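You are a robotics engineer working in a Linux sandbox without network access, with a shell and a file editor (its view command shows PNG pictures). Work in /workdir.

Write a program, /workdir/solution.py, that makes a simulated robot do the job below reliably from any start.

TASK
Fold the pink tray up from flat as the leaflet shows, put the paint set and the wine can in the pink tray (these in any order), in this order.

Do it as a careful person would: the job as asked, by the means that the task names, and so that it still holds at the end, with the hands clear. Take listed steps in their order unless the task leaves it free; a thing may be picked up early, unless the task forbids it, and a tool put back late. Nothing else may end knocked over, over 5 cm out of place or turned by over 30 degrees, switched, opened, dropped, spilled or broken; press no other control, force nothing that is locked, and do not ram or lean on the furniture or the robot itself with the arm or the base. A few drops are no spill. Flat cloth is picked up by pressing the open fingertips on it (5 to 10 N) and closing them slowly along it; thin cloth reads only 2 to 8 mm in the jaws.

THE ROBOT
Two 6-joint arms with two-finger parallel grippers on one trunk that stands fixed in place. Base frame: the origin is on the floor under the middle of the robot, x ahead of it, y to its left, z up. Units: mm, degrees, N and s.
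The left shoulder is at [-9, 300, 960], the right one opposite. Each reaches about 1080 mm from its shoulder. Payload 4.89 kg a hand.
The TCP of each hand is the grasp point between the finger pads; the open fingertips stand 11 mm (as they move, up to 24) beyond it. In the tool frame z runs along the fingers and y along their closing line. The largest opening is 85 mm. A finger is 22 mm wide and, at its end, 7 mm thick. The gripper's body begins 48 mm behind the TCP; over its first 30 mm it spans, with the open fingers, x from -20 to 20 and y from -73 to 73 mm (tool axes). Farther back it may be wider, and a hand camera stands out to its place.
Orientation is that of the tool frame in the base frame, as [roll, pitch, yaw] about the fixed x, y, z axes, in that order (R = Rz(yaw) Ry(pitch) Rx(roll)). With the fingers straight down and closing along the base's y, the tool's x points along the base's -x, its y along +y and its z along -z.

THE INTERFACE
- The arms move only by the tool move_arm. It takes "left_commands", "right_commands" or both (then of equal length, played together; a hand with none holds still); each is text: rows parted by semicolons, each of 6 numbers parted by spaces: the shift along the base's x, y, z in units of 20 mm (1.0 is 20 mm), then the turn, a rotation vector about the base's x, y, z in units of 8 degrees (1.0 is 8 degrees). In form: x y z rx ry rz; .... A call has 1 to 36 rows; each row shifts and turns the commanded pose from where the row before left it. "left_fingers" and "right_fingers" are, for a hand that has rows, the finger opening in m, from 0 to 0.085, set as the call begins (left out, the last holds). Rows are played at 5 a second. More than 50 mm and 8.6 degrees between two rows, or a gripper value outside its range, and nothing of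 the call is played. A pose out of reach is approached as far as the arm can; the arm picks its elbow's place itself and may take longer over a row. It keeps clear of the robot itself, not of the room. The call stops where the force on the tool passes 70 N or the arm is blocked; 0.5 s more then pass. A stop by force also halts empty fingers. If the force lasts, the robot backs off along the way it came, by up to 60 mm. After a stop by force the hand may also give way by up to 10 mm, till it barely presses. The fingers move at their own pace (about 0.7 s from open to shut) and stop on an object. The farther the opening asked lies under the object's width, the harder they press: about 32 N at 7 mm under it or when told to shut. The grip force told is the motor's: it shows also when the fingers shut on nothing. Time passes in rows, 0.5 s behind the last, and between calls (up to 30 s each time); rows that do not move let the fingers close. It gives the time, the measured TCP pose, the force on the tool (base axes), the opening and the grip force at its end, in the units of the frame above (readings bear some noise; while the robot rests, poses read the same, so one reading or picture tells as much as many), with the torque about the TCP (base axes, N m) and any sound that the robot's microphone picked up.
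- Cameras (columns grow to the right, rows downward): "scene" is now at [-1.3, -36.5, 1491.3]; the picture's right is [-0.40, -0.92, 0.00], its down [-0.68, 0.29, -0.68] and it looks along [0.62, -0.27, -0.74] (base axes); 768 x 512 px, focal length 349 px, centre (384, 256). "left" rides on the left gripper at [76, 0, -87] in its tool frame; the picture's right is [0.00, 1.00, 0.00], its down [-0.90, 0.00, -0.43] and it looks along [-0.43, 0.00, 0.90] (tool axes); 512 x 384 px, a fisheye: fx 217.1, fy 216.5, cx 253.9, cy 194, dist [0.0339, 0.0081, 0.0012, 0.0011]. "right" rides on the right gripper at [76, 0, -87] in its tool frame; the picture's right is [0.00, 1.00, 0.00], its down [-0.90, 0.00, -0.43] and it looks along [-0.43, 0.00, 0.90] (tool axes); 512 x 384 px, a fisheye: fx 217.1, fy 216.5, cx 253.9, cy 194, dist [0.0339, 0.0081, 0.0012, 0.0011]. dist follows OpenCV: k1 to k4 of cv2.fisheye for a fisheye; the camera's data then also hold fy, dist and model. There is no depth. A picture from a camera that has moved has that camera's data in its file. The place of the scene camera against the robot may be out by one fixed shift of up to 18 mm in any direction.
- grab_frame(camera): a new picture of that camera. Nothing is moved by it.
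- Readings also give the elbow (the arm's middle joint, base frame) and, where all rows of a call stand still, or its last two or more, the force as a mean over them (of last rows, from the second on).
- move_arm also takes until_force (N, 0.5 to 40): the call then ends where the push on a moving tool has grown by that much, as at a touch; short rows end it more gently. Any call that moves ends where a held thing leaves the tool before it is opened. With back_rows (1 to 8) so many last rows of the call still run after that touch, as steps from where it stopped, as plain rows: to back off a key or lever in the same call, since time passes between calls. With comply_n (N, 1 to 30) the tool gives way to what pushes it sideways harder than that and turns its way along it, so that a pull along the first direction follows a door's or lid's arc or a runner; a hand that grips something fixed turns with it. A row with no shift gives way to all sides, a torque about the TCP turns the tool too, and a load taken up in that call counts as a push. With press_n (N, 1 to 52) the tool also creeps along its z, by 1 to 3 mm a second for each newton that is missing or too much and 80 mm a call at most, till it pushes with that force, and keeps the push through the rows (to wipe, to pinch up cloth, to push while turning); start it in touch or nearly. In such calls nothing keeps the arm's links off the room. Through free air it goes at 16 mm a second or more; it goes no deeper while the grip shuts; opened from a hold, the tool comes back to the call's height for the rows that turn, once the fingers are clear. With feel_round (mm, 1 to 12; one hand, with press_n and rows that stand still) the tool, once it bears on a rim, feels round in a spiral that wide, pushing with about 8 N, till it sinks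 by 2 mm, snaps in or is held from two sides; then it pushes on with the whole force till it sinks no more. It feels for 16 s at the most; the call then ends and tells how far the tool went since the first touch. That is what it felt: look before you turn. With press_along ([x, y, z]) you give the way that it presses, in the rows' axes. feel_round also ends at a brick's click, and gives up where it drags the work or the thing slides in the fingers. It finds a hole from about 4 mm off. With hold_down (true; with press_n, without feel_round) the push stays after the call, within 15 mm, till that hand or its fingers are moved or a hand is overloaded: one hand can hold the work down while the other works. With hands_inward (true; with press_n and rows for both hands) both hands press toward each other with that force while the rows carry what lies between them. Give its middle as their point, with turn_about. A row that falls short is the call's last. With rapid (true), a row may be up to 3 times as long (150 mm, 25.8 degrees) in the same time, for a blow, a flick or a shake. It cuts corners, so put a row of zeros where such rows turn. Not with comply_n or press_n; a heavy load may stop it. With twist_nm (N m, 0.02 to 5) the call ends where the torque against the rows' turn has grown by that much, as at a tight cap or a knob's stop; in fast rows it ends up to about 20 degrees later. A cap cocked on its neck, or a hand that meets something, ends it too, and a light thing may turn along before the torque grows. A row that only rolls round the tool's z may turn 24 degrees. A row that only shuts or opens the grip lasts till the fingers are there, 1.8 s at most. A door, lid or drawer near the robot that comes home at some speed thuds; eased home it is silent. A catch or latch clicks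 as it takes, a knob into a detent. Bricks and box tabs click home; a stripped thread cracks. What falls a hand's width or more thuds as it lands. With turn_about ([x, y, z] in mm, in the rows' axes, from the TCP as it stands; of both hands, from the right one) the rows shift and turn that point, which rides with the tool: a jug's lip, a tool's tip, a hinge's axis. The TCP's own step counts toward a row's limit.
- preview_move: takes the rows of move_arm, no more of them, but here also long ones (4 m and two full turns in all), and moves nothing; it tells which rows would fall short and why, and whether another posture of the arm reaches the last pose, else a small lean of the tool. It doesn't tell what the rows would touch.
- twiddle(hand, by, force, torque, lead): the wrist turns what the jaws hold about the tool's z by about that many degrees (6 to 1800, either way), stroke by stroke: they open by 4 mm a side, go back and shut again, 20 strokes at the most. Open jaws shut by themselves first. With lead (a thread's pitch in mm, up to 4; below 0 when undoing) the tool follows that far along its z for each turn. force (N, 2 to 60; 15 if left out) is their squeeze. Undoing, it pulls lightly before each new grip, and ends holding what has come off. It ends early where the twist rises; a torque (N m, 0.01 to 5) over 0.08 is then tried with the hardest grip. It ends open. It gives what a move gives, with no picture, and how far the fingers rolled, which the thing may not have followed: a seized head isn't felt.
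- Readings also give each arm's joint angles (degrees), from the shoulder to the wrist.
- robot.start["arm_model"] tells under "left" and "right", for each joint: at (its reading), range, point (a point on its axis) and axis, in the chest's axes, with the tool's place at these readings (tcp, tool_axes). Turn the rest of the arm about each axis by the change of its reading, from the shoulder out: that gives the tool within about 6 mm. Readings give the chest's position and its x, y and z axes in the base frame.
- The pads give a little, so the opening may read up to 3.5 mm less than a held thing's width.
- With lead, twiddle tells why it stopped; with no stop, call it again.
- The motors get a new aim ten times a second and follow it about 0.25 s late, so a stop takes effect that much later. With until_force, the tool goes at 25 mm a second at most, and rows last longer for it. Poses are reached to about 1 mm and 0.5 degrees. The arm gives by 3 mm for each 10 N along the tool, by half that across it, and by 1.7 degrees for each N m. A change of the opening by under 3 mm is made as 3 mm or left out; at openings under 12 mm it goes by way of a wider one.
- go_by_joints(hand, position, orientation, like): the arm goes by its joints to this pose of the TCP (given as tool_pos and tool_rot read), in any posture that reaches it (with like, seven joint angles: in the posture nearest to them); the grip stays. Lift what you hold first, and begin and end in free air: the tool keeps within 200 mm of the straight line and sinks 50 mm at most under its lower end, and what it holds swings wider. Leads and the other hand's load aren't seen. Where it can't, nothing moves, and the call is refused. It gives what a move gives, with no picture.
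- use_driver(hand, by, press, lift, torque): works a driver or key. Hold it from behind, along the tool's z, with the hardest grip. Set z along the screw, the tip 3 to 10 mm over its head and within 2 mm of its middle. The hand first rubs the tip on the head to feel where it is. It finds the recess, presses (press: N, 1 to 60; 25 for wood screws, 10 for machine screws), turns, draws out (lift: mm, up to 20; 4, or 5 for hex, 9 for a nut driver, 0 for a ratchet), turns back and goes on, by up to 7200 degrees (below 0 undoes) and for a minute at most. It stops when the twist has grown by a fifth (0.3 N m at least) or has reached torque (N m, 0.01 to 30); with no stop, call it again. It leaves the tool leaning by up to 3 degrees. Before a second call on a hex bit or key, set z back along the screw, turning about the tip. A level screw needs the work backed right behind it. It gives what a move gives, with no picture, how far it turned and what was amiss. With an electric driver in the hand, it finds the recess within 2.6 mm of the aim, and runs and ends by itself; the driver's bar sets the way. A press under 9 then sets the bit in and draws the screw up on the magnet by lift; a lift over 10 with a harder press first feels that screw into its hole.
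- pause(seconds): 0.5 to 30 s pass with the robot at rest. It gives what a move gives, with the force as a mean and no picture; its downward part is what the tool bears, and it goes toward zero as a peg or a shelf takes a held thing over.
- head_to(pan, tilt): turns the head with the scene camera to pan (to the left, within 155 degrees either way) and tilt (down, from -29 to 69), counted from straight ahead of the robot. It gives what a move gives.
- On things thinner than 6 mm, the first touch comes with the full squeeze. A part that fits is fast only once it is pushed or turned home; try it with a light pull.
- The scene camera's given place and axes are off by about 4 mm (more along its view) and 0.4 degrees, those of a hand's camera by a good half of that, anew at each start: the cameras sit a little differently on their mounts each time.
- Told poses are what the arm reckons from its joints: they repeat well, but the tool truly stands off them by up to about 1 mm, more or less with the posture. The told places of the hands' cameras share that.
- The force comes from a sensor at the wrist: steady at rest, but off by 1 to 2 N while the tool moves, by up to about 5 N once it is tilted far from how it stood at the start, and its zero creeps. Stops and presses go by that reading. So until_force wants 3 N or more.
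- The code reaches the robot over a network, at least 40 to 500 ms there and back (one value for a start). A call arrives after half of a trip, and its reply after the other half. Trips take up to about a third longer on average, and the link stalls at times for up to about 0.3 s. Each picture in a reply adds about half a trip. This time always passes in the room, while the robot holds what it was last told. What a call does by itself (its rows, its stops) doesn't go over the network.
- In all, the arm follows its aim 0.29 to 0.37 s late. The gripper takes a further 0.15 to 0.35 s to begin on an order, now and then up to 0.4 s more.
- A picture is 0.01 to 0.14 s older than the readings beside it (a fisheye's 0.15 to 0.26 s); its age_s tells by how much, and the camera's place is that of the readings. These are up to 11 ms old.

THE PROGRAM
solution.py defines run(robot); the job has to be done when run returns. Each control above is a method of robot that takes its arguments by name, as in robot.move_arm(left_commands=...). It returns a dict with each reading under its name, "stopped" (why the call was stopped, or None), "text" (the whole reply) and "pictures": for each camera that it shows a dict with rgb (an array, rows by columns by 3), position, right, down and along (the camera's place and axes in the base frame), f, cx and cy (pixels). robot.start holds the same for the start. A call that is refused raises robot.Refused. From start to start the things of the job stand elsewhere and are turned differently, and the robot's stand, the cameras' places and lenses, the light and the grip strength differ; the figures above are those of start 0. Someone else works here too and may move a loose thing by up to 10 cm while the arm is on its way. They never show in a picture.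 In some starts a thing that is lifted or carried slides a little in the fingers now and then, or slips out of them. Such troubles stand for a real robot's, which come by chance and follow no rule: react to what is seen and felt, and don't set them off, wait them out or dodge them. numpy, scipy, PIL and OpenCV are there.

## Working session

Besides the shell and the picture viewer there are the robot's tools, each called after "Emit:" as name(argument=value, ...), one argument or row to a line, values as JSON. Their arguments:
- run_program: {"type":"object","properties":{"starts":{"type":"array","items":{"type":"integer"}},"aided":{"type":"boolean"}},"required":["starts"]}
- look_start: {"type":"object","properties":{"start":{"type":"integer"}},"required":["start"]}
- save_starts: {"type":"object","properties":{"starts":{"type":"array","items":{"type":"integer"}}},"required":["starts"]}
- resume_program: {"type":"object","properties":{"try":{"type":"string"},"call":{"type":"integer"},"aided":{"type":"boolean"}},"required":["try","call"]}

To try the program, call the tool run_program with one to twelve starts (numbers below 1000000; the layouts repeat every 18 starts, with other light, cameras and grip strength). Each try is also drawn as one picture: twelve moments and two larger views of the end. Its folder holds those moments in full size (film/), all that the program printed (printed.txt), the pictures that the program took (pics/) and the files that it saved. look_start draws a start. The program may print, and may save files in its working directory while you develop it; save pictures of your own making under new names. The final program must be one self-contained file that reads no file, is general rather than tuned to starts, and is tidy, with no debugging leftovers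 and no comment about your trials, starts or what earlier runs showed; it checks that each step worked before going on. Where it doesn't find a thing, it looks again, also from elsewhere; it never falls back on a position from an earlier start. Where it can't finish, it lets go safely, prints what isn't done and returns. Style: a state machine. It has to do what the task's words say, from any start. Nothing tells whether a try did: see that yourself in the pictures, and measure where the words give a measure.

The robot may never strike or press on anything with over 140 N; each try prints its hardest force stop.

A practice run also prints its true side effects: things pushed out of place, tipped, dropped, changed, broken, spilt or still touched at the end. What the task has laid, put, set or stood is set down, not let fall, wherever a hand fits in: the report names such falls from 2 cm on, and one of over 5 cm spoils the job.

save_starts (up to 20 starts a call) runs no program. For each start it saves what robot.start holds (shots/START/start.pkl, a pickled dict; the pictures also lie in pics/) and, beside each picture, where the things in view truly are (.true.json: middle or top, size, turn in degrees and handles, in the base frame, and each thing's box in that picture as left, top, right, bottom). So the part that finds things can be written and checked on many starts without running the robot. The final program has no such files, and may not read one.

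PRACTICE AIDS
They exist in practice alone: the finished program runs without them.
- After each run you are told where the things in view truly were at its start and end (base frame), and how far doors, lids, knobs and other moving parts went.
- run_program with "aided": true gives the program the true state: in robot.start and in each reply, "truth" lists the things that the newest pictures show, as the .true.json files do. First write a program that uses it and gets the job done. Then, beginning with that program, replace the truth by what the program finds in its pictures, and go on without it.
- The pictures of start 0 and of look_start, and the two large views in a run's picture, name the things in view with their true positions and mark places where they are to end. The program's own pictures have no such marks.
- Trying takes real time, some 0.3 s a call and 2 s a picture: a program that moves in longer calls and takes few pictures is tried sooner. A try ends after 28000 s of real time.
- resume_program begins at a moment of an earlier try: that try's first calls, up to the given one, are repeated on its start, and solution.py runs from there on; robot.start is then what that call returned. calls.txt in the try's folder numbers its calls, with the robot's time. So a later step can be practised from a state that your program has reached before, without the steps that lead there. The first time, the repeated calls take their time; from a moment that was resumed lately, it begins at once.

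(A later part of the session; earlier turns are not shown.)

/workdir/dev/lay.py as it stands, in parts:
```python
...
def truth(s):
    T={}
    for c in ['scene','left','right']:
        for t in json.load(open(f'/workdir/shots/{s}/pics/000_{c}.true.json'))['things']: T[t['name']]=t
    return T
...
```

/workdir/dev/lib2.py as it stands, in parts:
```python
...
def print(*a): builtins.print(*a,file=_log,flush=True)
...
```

```bash
cd /workdir; cat src/f_job.py
```

```text
# ---------------------------------------------------------------------------------- the job

class State(enum.Enum):
    SURVEY = "find the blank and the table's edge"
    SLIDE = "slide the blank to the table's edge"
    WALLS = "fold up the long walls"
    EARS = "fold in the ears"
    END_WALLS = "fold over the end walls and click their tabs home"
    SET_BACK = "set the tray back on the table"
    PAINT_SET = "put the paint set in the tray"
    WINE_CAN = "put the wine can in the tray"
    CHECK = "check the loaded tray"
    DONE = "nothing"


MOST_VISITS = 12            # to any one state
WALL_UP, EAR_IN = 82.0, 55.0    # least angles at which these creases count as folded
INSET = 62.0                # of the tray's middle from the table's edge, for folding
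SLIDING_RADIUS = 140.0      # the mean arm of the friction under the flat blank
SPRUNG_END = (50.0, 58.0, 33.0)     # the creases of an end wall that has not latched


class Job:
    """The state machine. Each state looks, does one thing and names the state to follow."""

    def __init__(self, robot):
        self.link = Link(robot)
        self.left, self.right = Arm(self.link, "left"), Arm(self.link, "right")
        self.scene_mount = np.zeros(6)
        self.survey_views = []
        self.tray = self.edge = self.leaflet = self.paint_set = self.can = None
        self.in_doubt = []                      # creases worked on since the last look
        self.folds = collections.Counter()      # how often each crease has been worked on
        self.latched = set()

    def run(self):
        handlers = {State.SURVEY: self.survey, State.SLIDE: self.slide, State.WALLS: self.walls,
                    State.EARS: self.ears, State.END_WALLS: self.end_walls,
                    State.SET_BACK: self.set_back, State.PAINT_SET: self.load_paint_set,
                    State.WINE_CAN: self.load_can, State.CHECK: self.check}
        state, visits = State.SURVEY, collections.Counter()
        while state is not State.DONE and visits[state] < MOST_VISITS:
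            visits[state] += 1
            try:
                state = handlers[state]()
            except Trouble as trouble:
                print(f"While trying to {state.value}: {trouble}.")
                self.clear_hands()
        self.clear_hands()
        states = list(State)
        undone = [step.value for step in states[states.index(state):-1]]
        print("Not done: " + "; ".join(undone) + "." if undone else "The tray is folded and loaded.")

    # ------------------------------------------------------------------ keeping the hands clear

    @property
    def table(self):
        return self.tray.middle[2]

    @property
    def outward(self):
        return -self.edge.left

    def park_left(self):
        arm = self.left
        place = arm.base + [420, -90, 130]
        if norm(arm.position - place) > 15:
            arm.fly(arm.rise_to(place[2] - 40) + [(place, pointing(-Z, Y))])

    def stand_by(self):
        """The right hand waits beside the table, where it still sees the tray."""
        place = self.tray.middle + 200 * self.outward + 170 * Z
        self.right.fly(self.right.rise_to(self.table + 130) + [(place, pointing(-Z, -self.edge.along))], OPEN)

    def clear_hands(self):
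        """Set down what is carried, let go and withdraw both hands."""
        for arm in (self.right, self.left):
            steps = [self.park_left if arm is self.left else self.stand_by]
            if self.edge is None:
                steps = []
            elif arm.position[2] < self.table + 110 or arm.carrying:
                steps.insert(0, lambda arm=arm: self.let_go(arm))
            for step in steps:
                try:
                    step()
                except Trouble as trouble:
                    print(f"While withdrawing: {trouble}.")

    def let_go(self, arm):
        if arm.carrying and arm.gap > 20:
            arm.probe(np.r_[arm.position[:2], self.table + 24], 4)
        arm.carrying = False
        if arm.gap > 1:
            arm.grip(min(OPEN, arm.gap + 24))
        arm.move([(arm.position - 70 * arm.rotation[:, 2], None)])

    # ------------------------------------------------------------------ looking

    def scene_view(self):
        return self.link.view("scene", self.scene_mount)

    def view_from_above(self, arm, point, height, camera_side):
        """A picture with the hand's camera over a point and the TCP at a height above it."""
        place = arm.within_reach(point + height * Z - (CAMERA_OUT - 20) * camera_side)
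        arm.fly(arm.rise_to(self.table + 125) + [(place, pointing(-Z, camera_side))], OPEN)
        return arm.view()

    def loose_creases(self):
        """The creases whose angles the silhouette has to tell."""
        walls = [side for side in SIDES if self.folds[WALL[side]]]
        ends = [end for end in SIDES if end not in self.latched]
        return ([WALL[side] for side in walls] + [EAR[end, side] for end in ends for side in walls]
                + [crease for end in ends if self.folds[END[end][0]] for crease in END[end]])

    def read_tray(self, view):
        """The tray as this view shows it, or None if the model does not fit."""
        loose = self.loose_creases()
        tray, match = fit_tray([view], scan_creases(view, self.tray, self.in_doubt), PLACE + loose)
        if match < 0.75:
            score, tray = search_tray(view, self.tray, 180, range(-45, 46, 5))
            tray, match = fit_tray([view], tray, PLACE)
            tray, match = fit_tray([view], scan_creases(view, tray, loose), PLACE + loose)
        return tray if match > 0.65 else None

    def look(self):
        """Measure the tray from above; where that fails, from higher up and with the head."""
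        self.park_left()
        for height in (170, 170, 250, 170):
            before = self.tray
            side = self.right.easiest(before.middle, -Z, before.v)[:, 0]
            tray = self.read_tray(self.view_from_above(self.right, before.middle, height, side))
            if tray is not None:
                self.tray, self.in_doubt = tray, []
                if height == 170 and norm(tray.middle - before.middle) < 40:
                    return tray
            elif height > 170:
                self.stand_by()
                self.tray = self.read_tray(self.scene_view()) or before
        raise Trouble("the tray is not to be seen")

    def spot_things(self, views, reach):
        """Note where the paint set and the can now are, as far as these views show them."""
        for view in views:
            near = self.paint_set[0] if self.paint_set else self.tray.middle
            found = find_paint_set(view, near, reach if self.paint_set else 650)
            if found:
                self.paint_set = found
                break
        for view in views:
            near = self.can if self.can is not None else self.tray.middle
            found = find_can(view, near, reach if self.can is not None else 550)
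            if found is not None and self.edge.offset(found) > 0:
                self.can = found
                break

    def survey(self):
        """Find the blank, true up the cameras on it, and find what lies round it."""
        self.park_left()
        scene = self.scene_view()
        self.tray = find_blank(scene)
        for pan in (-20, 10, -45):
            if self.tray is None:
                self.right.fly([(self.right.base + [380, -150, 130], pointing(-Z, -X))])
                self.link.call("head_to", pan=pan, tilt=50)
                self.tray = find_blank(self.scene_view())
        if self.tray is None:
            raise Trouble("the blank is not to be seen")

        views = []
        for camera_side in (Y, -X, -Y):
            views.append(self.view_from_above(self.right, self.tray.middle, 220, camera_side))
            _, guess = search_tray(views[-1], self.tray, 150, range(-30, 31, 5))
            self.tray, _ = fit_tray(views[-1:], guess, PLACE + [Z_AT])
        self.tray, match = fit_tray(views, self.tray, PLACE + [Z_AT], self.right.mount)
        if match < 0.75:
            self.right.mount[:] = 0
            raise Trouble("the pictures of the blank do not agree")
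        self.survey_views = views

        self.right.fly([(self.tray.middle + [-120, -330, 240], pointing(-Z, -X))])
        scene = self.scene_view()
        fit_tray([scene], self.tray, [], self.scene_mount)
        self.edge = find_table_edge([scene, views[0]], self.tray.middle)
        if self.edge is None:
            raise Trouble("the table's edge is not to be seen")
        self.leaflet = find_leaflet([scene, views[2]], self.tray.middle, self.edge)
        self.spot_things([scene] + views, 150)
        return State.SLIDE

    # ------------------------------------------------------------------ moving the tray

    def obstacles(self):
        """Points on the table that the tray should keep away from."""
        points = [np.zeros((1, 3))]
        if self.leaflet:
            points.append(self.leaflet.at(np.linspace(-220, 220, 45)[:, None], -5))
        if self.can is not None:
            points.append([self.can + (CAN_RADIUS + 12) * level(a) for a in range(0, 360, 15)])
        if self.paint_set:
            line = Line(*self.paint_set)
            points.append(along_outline([line.at(a * 51, b * 18) for a, b in
                                         ((1, 1), (1, -1), (-1, -1), (-1, 1))], 10))
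        return np.vstack(points)[:, :2]

    def clearance(self, trays):
        """The least gap between the obstacles and the tray at these places; below 0 if they meet."""
        rim = (np.vstack(trays[0].outlines()) - trays[0].middle) @ np.c_[trays[0].u, trays[0].v]
        hull = cv2.convexHull(np.float32(rim))[:, 0]
        sides = np.roll(hull, -1, 0) - hull
        normals = np.c_[sides[:, 1], -sides[:, 0]] / np.linalg.norm(sides, axis=1, keepdims=True)
        limits = (normals * hull).sum(1)
        obstacles = self.obstacles()
        return min((((obstacles - tray.middle[:2]) @ np.c_[tray.u, tray.v][:2]) @ normals.T - limits).max(1).min()
                   for tray in trays)

    def awkwardness(self, middle):
        """A cost for folding at this place: the left hand should not have to lean far."""
        return (abs(self.edge.offset(middle) - INSET) * 0.6
                + max(0, self.left.stretch(middle + 50 * self.edge.left + 40 * Z) - 790) * 0.15)

    def station(self):
        """The place at the edge with room for the tray to turn round."""
        here = (self.tray.middle - self.edge.point) @ self.edge.along
        obstacles = self.obstacles()

        def cost(middle):
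            room = np.linalg.norm(obstacles - middle[:2], axis=1).min() - BLANK_RADIUS
            return self.awkwardness(middle) - min(room, 20) + 0.03 * norm(middle - self.tray.middle)

        best = min((self.edge.at(here + shift, inset) for shift in range(-160, 161, 5)
                    for inset in (46, 50, 54, 58, 62, 66)), key=cost)
        return np.r_[best[:2], self.table]

    def overhangs(self, direction, slant):
        """Whether the flap in this direction points over the table's edge, within a slant."""
        return direction @ self.outward > cos(slant) and 30 < self.edge.offset(self.tray.middle) < 76

    def plan_push(self):
        """The blank's places along the best push to the edge, and where on its rim to push."""
        tray = self.tray
        behind = tray.v * np.sign(tray.v @ self.edge.left)
        here = (tray.middle - self.edge.point) @ self.edge.along
        station = self.station()
        plans = []
        for inset, shift, slant in itertools.product((54, 62), range(-120, 121, 10), (-16, -8, 0, 8, 16)):
            goal = np.r_[self.edge.at(here + shift, inset)[:2], self.table]
            turn = wrap(self.edge.direction + slant - tray.state[YAW], 180)
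            start = turned(-turn / 2 * Z) @ (goal - tray.middle) / np.sinc(turn / 360)
            forward, sideways = max(5.0, start @ -behind), start @ left_of(-behind)
            contact = (SLIDING_RADIUS ** 2 * math.radians(turn) + (BASE_V + WALL_HEIGHT) * sideways) / -forward
            places = [tray.moved(tray.middle + turned(share * turn / 2 * Z) @ start * share
                                 * np.sinc(share * turn / 360), share * turn) for share in np.linspace(0, 1, 7)]
            cost = (self.awkwardness(goal) + 0.4 * abs(slant) + 0.04 * norm(goal - station)
                    + 60 * (sideways / forward) ** 2 + 300 * max(0, abs(sideways / forward) - 0.3)
                    + 0.05 * abs(contact) + max(0, abs(contact) - 85)
                    - min(self.clearance(places[1:]), 20))
            spot = (BASE_V + WALL_HEIGHT + 11) * behind + np.clip(contact, -95, 95) * left_of(-behind)
            plans.append((cost, places, spot, behind))
        return min(plans, key=lambda plan: plan[0])[1:]

    def slide(self):
        """Push the blank by its far long edge, with both open fingertips, till a wall overhangs."""
        tray = self.look()
        if any(self.overhangs(side * tray.v, 25) for side in SIDES):
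            return State.WALLS
        arm = self.right
        places, spot, behind = self.plan_push()
        rotation = pointing(-Z, -behind)
        start = tray.middle + spot + 7 * behind + tip_length(OPEN) * Z
        arm.fly([(start + 100 * Z, rotation), (start + 14 * Z, rotation)], OPEN)
        if not arm.probe(start - 12 * Z, 4, speed=15):
            raise Trouble("the fingers found no table")
        height = arm.position[2] - tip_length(OPEN)
        if self.survey_views and abs(height - self.table) < 6:
            self.true_up(height)
        way = []
        for place in places:
            turn = turned((place.state[YAW] - tray.state[YAW]) * Z)
            way.append((np.r_[(place.middle + turn @ spot)[:2], arm.aim[0][2]], turn @ rotation))
        self.tray = self.tray.moved(places[-1].middle, places[-1].state[YAW] - tray.state[YAW])
        arm.move(way, speed=60, press_n=3)
        arm.move([(arm.position - 3 * arm.rotation[:, 0] + 12 * Z, None)])
        return State.SLIDE

    def true_up(self, height):
        """Take the table's height as felt, and fit the right camera's mount to it anew."""
        self.tray = self.tray.changed(Z_AT, height)
        mount = self.right.mount.copy()
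        if fit_tray(self.survey_views, self.tray, PLACE, self.right.mount)[1] < 0.75:
            self.right.mount[:] = mount
        self.survey_views = []
        for known in (self.edge, self.leaflet):
            if known:
                known.point[2] = height

    def carry_tray(self, goal, turns):
        """Take a standing long wall and slide the tray to a goal, by the best of these turns.

        A turn that is too long for the wrist is made in part.
        """
        arm, tray = self.right, self.tray
        plans = []
        for side, facing, whole, part in itertools.product(SIDES, SIDES, turns, (1, 0.5)):
            if tray.state[WALL[side]] < 60:
                continue
            turn, grip = whole * part, tray.direction(0, side * (BASE_V + 1), 48)
            places = [tray] + [tray.moved(goal, turn * share)
                               for share in np.linspace(0, 1, int(abs(turn) / 8) + 2)]
            way = []
            for place in places:
                spin = turned((place.state[YAW] - tray.state[YAW]) * Z)
                way.append((place.middle + spin @ grip, spin @ pointing(-Z, facing * tray.u)))
            roll = np.abs(np.unwrap([arm.twist(*pose) for pose in way], period=360)).max()
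            stretch = max(arm.stretch(position + 70 * Z) for position, _ in way[::4])
            cost = (0.02 * roll + 20 * max(0, roll - 166) + 5 * max(0, stretch - 800) + 100 * (1 - part)
                    + 0.05 * abs(whole) - min(self.clearance(places), 20))
            plans.append((cost, way, places[-1]))
        if not plans:
            raise Trouble("no wall stands to take the tray by")
        _, way, end = min(plans, key=lambda plan: plan[0])

        position, rotation = way[0]
        arm.fly([(position + 90 * Z, rotation), (position + 34 * Z, rotation)], 40)
        if arm.probe(position, 5):
            raise Trouble("the fingers met the tray")
        arm.grip(SHUT)
        if not 0.6 < arm.gap < 6:
            raise Trouble("the fingers do not hold the wall")
        self.tray = end
        arm.move(way[1:])
        arm.grip(40)

    def present(self, direction):
        """Turn the tray at the station so that this direction of it points over the edge."""
        self.spot_things([self.right.view(), self.scene_view()], 150)
        turn = wrap(bearing(self.outward) - bearing(direction))
        self.carry_tray(self.station(), [turn, turn - math.copysign(360, turn)] if abs(turn) > 150 else [turn])

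    def set_back(self):
        """Slide the finished tray in until all of it stands on the table."""
        tray = self.look()
        inset = self.edge.offset(tray.middle)
        needed = BASE_U * abs(tray.u @ self.outward) + BASE_V * abs(tray.v @ self.outward) + 25
        if inset > needed - 15:
            return State.PAINT_SET
        self.carry_tray(tray.middle + (needed - inset) * self.edge.left, [0])
        return State.SET_BACK

    # ------------------------------------------------------------------ folding

    def hold_down(self, point):
        """Press the base on the table with the left hand, and make sure it lay as last seen."""
        arm = self.left
        self.stand_by()
        away = level(bearing(point - arm.base))
        tilt = next((t for t in range(0, 36, 3) if arm.stretch(point + 90 * Z, tilted(away, t)) < 802), 36)
        rotation = pointing(tilted(away, tilt), self.edge.left)
        position, _ = fingertips_on(point + MID_CARD * Z, Z, rotation)
        above = arm.within_reach(position + 50 * self.edge.left + 280 * Z, rotation[:, 2])
        arm.fly([(above, rotation), (position + 60 * Z, rotation)], SHUT)
        if not arm.probe(position - 8 * Z, 4) or arm.position[2] > position[2] + 6:
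            raise Trouble("the left hand did not find the tray's base")
        arm.move([arm.aim] * 4, press_n=25, hold_down=True, press_along=[0, 0, -1])
        seen, match = fit_tray([self.right.view()], self.tray, PLACE)
        if match < 0.5 or norm(seen.middle - self.tray.middle) > 6 or norm(seen.u - self.tray.u) > sin(3):
            raise Trouble("the tray has moved")

    def release(self):
        self.right.fly(self.right.rise_to(self.table + 130))
        self.park_left()

    def worked_on(self, creases, angles):
        """Note what these creases should now read; the next look has the last word."""
        self.tray = self.tray.changed(creases, angles)
        self.folds.update(creases)
        self.in_doubt += creases

    def raise_flap(self, out, hinge, top, dwell):
        """Get the shut fingertips under an overhanging flap and swing it up round its crease."""
        arm, middle = self.right, self.tray.middle
        rotation = arm.easiest(middle + hinge * out, tilted(-out, 45), left_of(out))

        def tips(beyond, z):
            return middle + (hinge + beyond) * out + z * Z - tip_length(SHUT) * rotation[:, 2], rotation

        def arc(first, last):
            return [fingertips_on(middle + (hinge + 38 * cos(a)) * out + (MID_CARD + 38 * sin(a)) * Z,
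                                  sin(a) * out - cos(a) * Z, rotation)
                    for a in np.linspace(first, last, int(abs(last - first) / 11) + 2)]

        arm.fly([tips(118, 80), tips(103, -30)], SHUT)
        arm.move([tips(46, -32)] + arc(0, top), speed=70)
        self.link.wait(dwell)
        arm.move(arc(top, 0.53 * top) + [tips(60, 60), tips(80, 100)], speed=120)

    def walls(self):
        """Fold each long wall well past upright, since the card springs back."""
        tray = self.look()
        todo = [side for side in SIDES if tray.state[WALL[side]] < WALL_UP - 2 * self.folds[WALL[side]] + 2]
        if not todo:
            return State.EARS
        side = max(todo, key=lambda side: side * tray.v @ self.outward)
        if not self.overhangs(side * tray.v, 25):
            if max(tray.state[WALL[side]] for side in SIDES) < 60:
                return State.SLIDE
            self.present(side * tray.v)
            return State.WALLS
        self.hold_down(tray.point(0, -side * 18, 0))
        top = min(158 + 5 * self.folds[WALL[side]], 168)
        self.worked_on([WALL[side]] + [EAR[end, side] for end in SIDES], [86, -12, -12])
        self.raise_flap(side * tray.v, BASE_V, top, 3.5)
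        self.release()
        return State.WALLS

    def fold_ear(self, end, side):
        """Sweep the upright shut fingers round the ear's crease, from outside to well inside."""
        arm, tray = self.right, self.tray
        rotation = pointing(-Z, end * tray.u)
        hinge = tray.point(end * WALL_U, side * (BASE_V + 1.5), 10)

        def arc(first, last):
            return [fingertips_on(hinge + 38 * tray.direction(end * cos(a), -side * sin(a), 0),
                                  tray.direction(end * sin(a), side * cos(a), 0), rotation)
                    for a in np.linspace(first, last, int(abs(last - first) / 14) + 2)]

        sweep = arc(min(tray.state[EAR[end, side]], 0) - 28, 139)
        arm.fly([(sweep[0][0] + 80 * Z, rotation), (sweep[0][0] + 48 * Z, rotation)], SHUT)
        if arm.probe(sweep[0][0], 5):
            raise Trouble("the fingers came down on an ear")
        self.worked_on([EAR[end, side]], [85])
        arm.move(sweep[1:], speed=70)
        self.link.wait(3.5)
        back = arc(139, 62)
        arm.move(back + [(back[-1][0] + 70 * Z, None)], speed=120)

    def ears(self):
        tray = self.look()
        todo = [ear for ear, crease in EAR.items() if tray.state[crease] < EAR_IN]
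        if not todo:
            return State.END_WALLS
        end = max((end for end, _ in todo), key=lambda end: end * tray.u @ self.outward)
        if not self.overhangs(end * tray.u, 15):
            self.present(end * tray.u)
            return State.EARS
        self.hold_down(tray.point(-end * 52, 0, 0))
        for side in SIDES:
            if (end, side) in todo:
                self.fold_ear(end, side)
        self.release()
        return State.EARS

    def fork(self, out, reach, z, slope, gap):
        """The pose with the inner finger's tip at a reach and a height, the fingers at a slope."""
        up = cos(slope) * out + sin(slope) * Z
        across = sin(slope) * out - cos(slope) * Z
        tip = self.tray.middle + reach * out + z * Z
        camera_side = self.right.easiest(self.tray.middle, -Z, left_of(out))[:, 0]
        return tip + gap / 2 * across + tip_length(gap) * up, pointing(-up, camera_side)

    def crease_end(self, out):
        """Take the end flap between the fingers like a fork and bend it at the end wall's top."""
        arm = self.right

        def fork(reach, z, slope):
            return self.fork(out, reach, z, slope, 20)

        arm.fly([fork(205, 90, 45), fork(205, -8, 45)], OPEN)
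        arm.move([fork(152, -8, 45), fork(152, 6, 45)], speed=90)
        arm.grip(20)
        arm.move([fork(152, 6, slope) for slope in np.linspace(52.5, 105, 8)])
        self.link.wait(2)
        arm.move([fork(152, 8, slope) for slope in np.linspace(98, 70, 5)], gap=45)
        arm.fly([fork(175, 70, 70)])

    def roll_end(self, out):
        """Roll the flap over the ears with one finger, and pinch the doubled wall together."""
        arm = self.right

        def fork(reach, z, gap=40):
            return self.fork(out, reach, z, 90, gap)

        arm.fly([fork(168, 75)], 40)
        arm.move([fork(*spot) for spot in ((142, 76), (115, 77), (97, 69), (86, 57))], speed=40)
        arm.move([fork(*spot) for spot in ((78, 47), (81, 36), (86, 25))], speed=25)
        self.link.wait(1.5)
        arm.move([fork(92, 14)], speed=25)
        for reach, z, gap in ((95, 15, 26), (99, 15, 18), (102, 16, 12.5)):
            arm.move([fork(reach, z, gap)], speed=10, gap=gap)
        arm.grip(SHUT)
        arm.grip(25)
        arm.move([(arm.aim[0] + 55 * Z, None)])

    def press_tabs(self, out):
        """Press on the top of the doubled wall until both of its tabs have clicked."""
        arm = self.right
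        self.right.grip(SHUT)
        for across, force in ((0, 6), (-38, 10), (38, 10)):
            top, rotation = self.fork(out, 108, 54, 90, SHUT)
            top = top + across * left_of(out)
            arm.move([(top + 10 * Z, rotation)])
            met = arm.probe(top - 6 * Z, force, speed=10)
            arm.move([(top + 12 * Z, rotation)])
            if self.link.clicks >= 2 or not met:
                break

    def end_walls(self):
        tray = self.look()
        todo = [end for end in SIDES if end not in self.latched]
        if not todo:
            return State.SET_BACK
        if any(tray.state[EAR[end, side]] < EAR_IN for end in todo for side in SIDES):
            return State.EARS
        end = max(todo, key=lambda end: end * tray.u @ self.outward)
        out = end * tray.u
        if not self.overhangs(out, 15):
            self.present(out)
            return State.END_WALLS
        self.hold_down(tray.middle - 52 * out)
        self.link.clicks = 0
        fresh = not self.folds[END[end][0]]
        self.worked_on(END[end], SPRUNG_END)
        if fresh:
            self.crease_end(out)
            self.raise_flap(out, BASE_U, 89, 2)
        self.roll_end(out)
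        self.press_tabs(out)
        if self.link.clicks >= 2:
            self.latched.add(end)
            self.tray = self.tray.changed(END[end] + [EAR[end, side] for side in SIDES], 90)
            self.in_doubt = []
        self.release()
        return State.END_WALLS

    # ------------------------------------------------------------------ loading
```

```bash
cd /workdir; cat dev/lay.py; cat dev/vis.py; ls shots/5 shots/5/pics; cat shots/5/pics/000_scene.true.json | head -c 2500; echo; ls runs/027_start33; nproc
```

```text
from vis import *
import pickle
def truth(s):
    T={}
    for c in ['scene','left','right']:
        for t in json.load(open(f'/workdir/shots/{s}/pics/000_{c}.true.json'))['things']: T[t['name']]=t
    return T
if __name__=='__main__':
    S=0.3; W=int(1100*S);H=int(1150*S)
    M=np.zeros((H*3,W*6,3),np.uint8)
    for s in range(18):
        c=load(f'../shots/{s}/pics/000_scene.png'); T=truth(s)
        im=rectify(c,[0,0,740],np.array([0,-1,0]),np.array([1,0,0]),(-450,650),(100,1250),S)[:H,:W].copy()
        px=lambda p:(int((450-p[1])*S),int((1250-p[0])*S))
        for n in ['leaflet','paint set','wine can']:
            if n in T:
                t=T[n];a=math.radians(t['yaw']);u=np.array([math.cos(a),math.sin(a)]);v=np.array([-u[1],u[0]]);cc=np.array(t['centre'][:2])
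                cv2.polylines(im,[np.array([px(cc+i*u*t['size'][0]/2+j*v*t['size'][1]/2) for i,j in [(1,1),(1,-1),(-1,-1),(-1,1)]])],True,(255,255,0))
        cv2.circle(im,px([60,-420]),int(925*S),(0,255,0));cv2.circle(im,px([60,420]),int(925*S),(0,255,255))
        cv2.putText(im,str(s),(5,20),0,0.7,(255,0,0),2)
        M[s//6*H:s//6*H+H,s%6*W:s%6*W+W]=im
    Image.fromarray(M).save('/tmp/a.png')
import numpy as np, cv2, json, math
from PIL import Image
def load(path):
    c=json.load(open(path.replace('.png','.json')))
    c={k:(np.array(v) if isinstance(v,list) else v) for k,v in c.items()}
    c['rgb']=np.array(Image.open(path).convert('RGB')); return c
def project(c,P):
    d=np.asarray(P,float)-c['position']
    x,y,z=d@c['right'],d@c['down'],d@c['along']
    if c.get('model')=='fisheye':
        r=np.hypot(x,y)+1e-9; t=np.arctan2(r,z); k=c['dist']; t2=t*t
        td=t*(1+t2*(k[0]+t2*(k[1]+t2*(k[2]+t2*k[3]))))
        return np.stack([c['cx']+c['f']*td*x/r,c['cy']+c['fy']*td*y/r],-1)
    z=np.maximum(z,1e-6)
    return np.stack([c['cx']+c['f']*x/z,c['cy']+c['f']*y/z],-1)
def rectify(c,o,u,v,ur,vr,s=1):
    U,V=np.meshgrid(np.arange(ur[0],ur[1],1/s),np.arange(vr[1],vr[0],-1/s))
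    P=np.asarray(o,float)+U[...,None]*u+V[...,None]*v
    m=project(c,P).astype(np.float32)
    return cv2.remap(c['rgb'],m[...,0],m[...,1],cv2.INTER_CUBIC)
shots/5:
pics
start.pkl

shots/5/pics:
000_left.json
000_left.png
000_left.true.json
000_right.json
000_right.png
000_right.true.json
000_scene.json
000_scene.png
000_scene.true.json
{"time_s": 0.0, "things": [{"name": "pink tray", "centre": [637.0, 0.0, 741.0], "size": [221.0, 142.0, 2.0], "yaw": -177.0, "tilt": 0, "foot_top_z": [740.0, 742.0], "box": [306, 200, 372, 270]}, {"name": "paint set", "centre": [333.0, -28.0, 758.0], "size": [102.0, 35.0, 36.0], "yaw": -162.0, "tilt": 0, "foot_top_z": [740.0, 776.0], "box": [346, 305, 382, 357]}, {"name": "pink tray inside", "top": [637.0, -4.0, 742.0], "size": [182.0, 116.0], "yaw": -177.0}, {"name": "wine can", "centre": [1004.0, -59.0, 787.0], "size": [53.0, 53.0, 95.0], "yaw": -161.0, "tilt": 0, "foot_top_z": [740.0, 835.0], "box": [334, 118, 352, 152]}, {"name": "leaflet", "centre": [612.0, 318.0, 873.0], "size": [420.0, 193.0, 265.0], "yaw": -2.0, "tilt": 0, "foot_top_z": [740.0, 1005.0], "box": [100, 150, 259, 338]}, {"name": "pink tray right front ear", "centre": [491.0, 87.0, 741.0], "handles": [[464.0, 82.0, 741.0]], "moves": "turns", "axis": [-0.06, 1.0, 0.0], "pivot": [523.0, 91.0, 741.0], "now": -0.0, "shut_open": [90.0, 0.0], "box": [296, 270, 319, 295]}, {"name": "pink tray front wall", "centre": [631.0, 97.0, 741.0], "moves": "turns", "axis": [1.0, 0.06, 0.0], "pivot": [633.0, 71.0, 741.0], "now": -0.0, "shut_open": [90.0, 0.0], "box": [288, 209, 316, 274]}, {"name": "pink tray back wall", "centre": [643.0, -96.0, 741.0], "moves": "turns", "axis": [-1.0, -0.06, 0.0], "pivot": [641.0, -70.0, 741.0], "now": -0.0, "shut_open": [90.0, 0.0], "box": [356, 198, 391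, 259]}, {"name": "pink tray right outer wall", "centre": [500.0, -8.0, 741.0], "moves": "turns", "axis": [-0.06, 1.0, 0.0], "pivot": [526.0, -6.0, 741.0], "now": 0.0, "shut_open": [90.0, 0.0], "box": [316, 260, 377, 288]}, {"name": "pink tray right wall top", "centre": [472.0, -10.0, 741.0], "moves": "turns", "axis": [-0.06, 1.0, 0.0], "pivot": [474.0, -9.0, 741.0], "now": -0.0, "shut_open": [90.0, 0.0], "box": [320, 276, 376, 289]}, {"name": "pink tray right back ear", "centre": [503.0, -103.0, 741.0], "handles": [[475.0, -101.0, 741.0]], "moves": "turns", "axis": [-0.06, 1.0, 0.0], "pivot": [535.0, -103.0, 741.0], "now": -0.0, "shut_open": [90.0, 0.0], "box": [373, 255, 394, 280]}, {"name": "pink tray left front ear", "centre": [771.0, 104.0, 741.0], "handles": [[798.0, 102.0, 741.0]], "moves": "turns", "axis": [0.06, -1.0, 0.0], "pivot": [739.0, 104.0, 741.0], "now": -0.0, "shut_open": [90.0, 0.0], "box": [289, 193, 306, 212]}, {"name": "pink tray right inner wall", "centre": [444.0, -11.0, 741.0], "handles": [[426.0,
calls.txt
film
film.png
log.txt
pics
printed.txt
solution.py
2
```

View /workdir/start0/pics/000_scene.png

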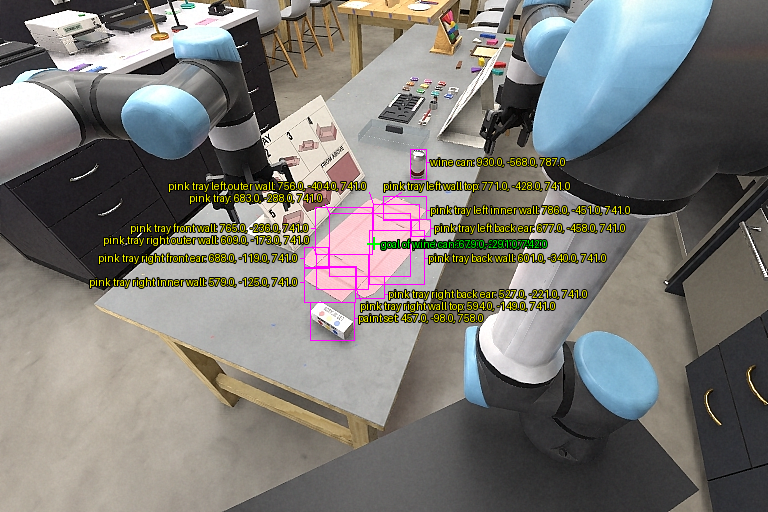

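```bash
cd /workdir/dev; python lay.py; python -c "
from lay import *
for s in range(18):
    T=truth(s)
    print(s, *[(n[:5],[int(x) for x in T[n]['centre'][:2]],int(T[n]['yaw'])) for n in ['pink tray','paint set','wine can','leaflet'] if n in T])
"
```

```text
0 ('pink ', [683, -288], 122) ('paint', [457, -98], -148) ('wine ', [930, -568], 149)
1 ('pink ', [777, -123], 144) ('paint', [634, 263], -80) ('wine ', [1057, -383], 116) ('leafl', [955, 161], -27)
2 ('pink ', [657, -210], -31) ('paint', [380, -258], 45) ('wine ', [980, -186], -60) ('leafl', [590, 170], 8)
3 ('pink ', [691, 52], -170) ('paint', [321, 7], -48) ('wine ', [1030, 123], 111) ('leafl', [662, 384], -10)
4 ('pink ', [696, -11], 163) ('paint', [368, -4], 134) ('wine ', [999, 54], 112) ('leafl', [674, 272], -2)
5 ('pink ', [637, 0], -177) ('paint', [333, -28], -162) ('wine ', [1004, -59], -161) ('leafl', [612, 318], -2)
6 ('pink ', [746, -159], 33) ('paint', [391, -169], 42) ('wine ', [1006, -242], -49) ('leafl', [626, 177], -14)
7 ('pink ', [740, -53], 16) ('paint', [463, 25], -116) ('wine ', [1033, 113], 91) ('leafl', [719, 323], -10)
8 ('pink ', [762, 10], 27) ('paint', [417, -28], -59) ('wine ', [1033, 124], -49) ('leafl', [593, 283], 9)
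9 ('pink ', [726, -87], 138) ('paint', [420, -127], 87) ('wine ', [921, 97], -111) ('leafl', [596, 242], -15)
10 ('pink ', [726, -65], -14) ('paint', [321, -33], 71) ('wine ', [1024, -93], -33) ('leafl', [750, 212], -4)
11 ('pink ', [659, -28], 0) ('paint', [327, 30], -171) ('wine ', [1050, 64], -9) ('leafl', [594, 277], -21)
12 ('pink ', [738, -155], 7) ('paint', [402, -222], 20) ('wine ', [1041, -147], 113) ('leafl', [632, 161], -7)
13 ('pink ', [586, -61], -146) ('paint', [316, -24], -41) ('wine ', [1018, -12], 153) ('leafl', [790, 228], -2)
14 ('pink ', [664, -141], -5) ('paint', [390, -216], 73) ('wine ', [1076, -131], -112) ('leafl', [722, 179], -17)
15 ('pink ', [685, 20], -19) ('paint', [326, 104], -114) ('wine ', [1004, -70], -94) ('leafl', [568, 357], -10)
16 ('pink ', [695, -141], -157) ('paint', [405, -14], 29) ('wine ', [1041, 35], 67) ('leafl', [733, 178], 1)
17 ('pink ', [680, 31], -42) ('paint', [393, -11], -48) ('wine ', [994, -19], 103) ('leafl', [730, 354], -13)
```

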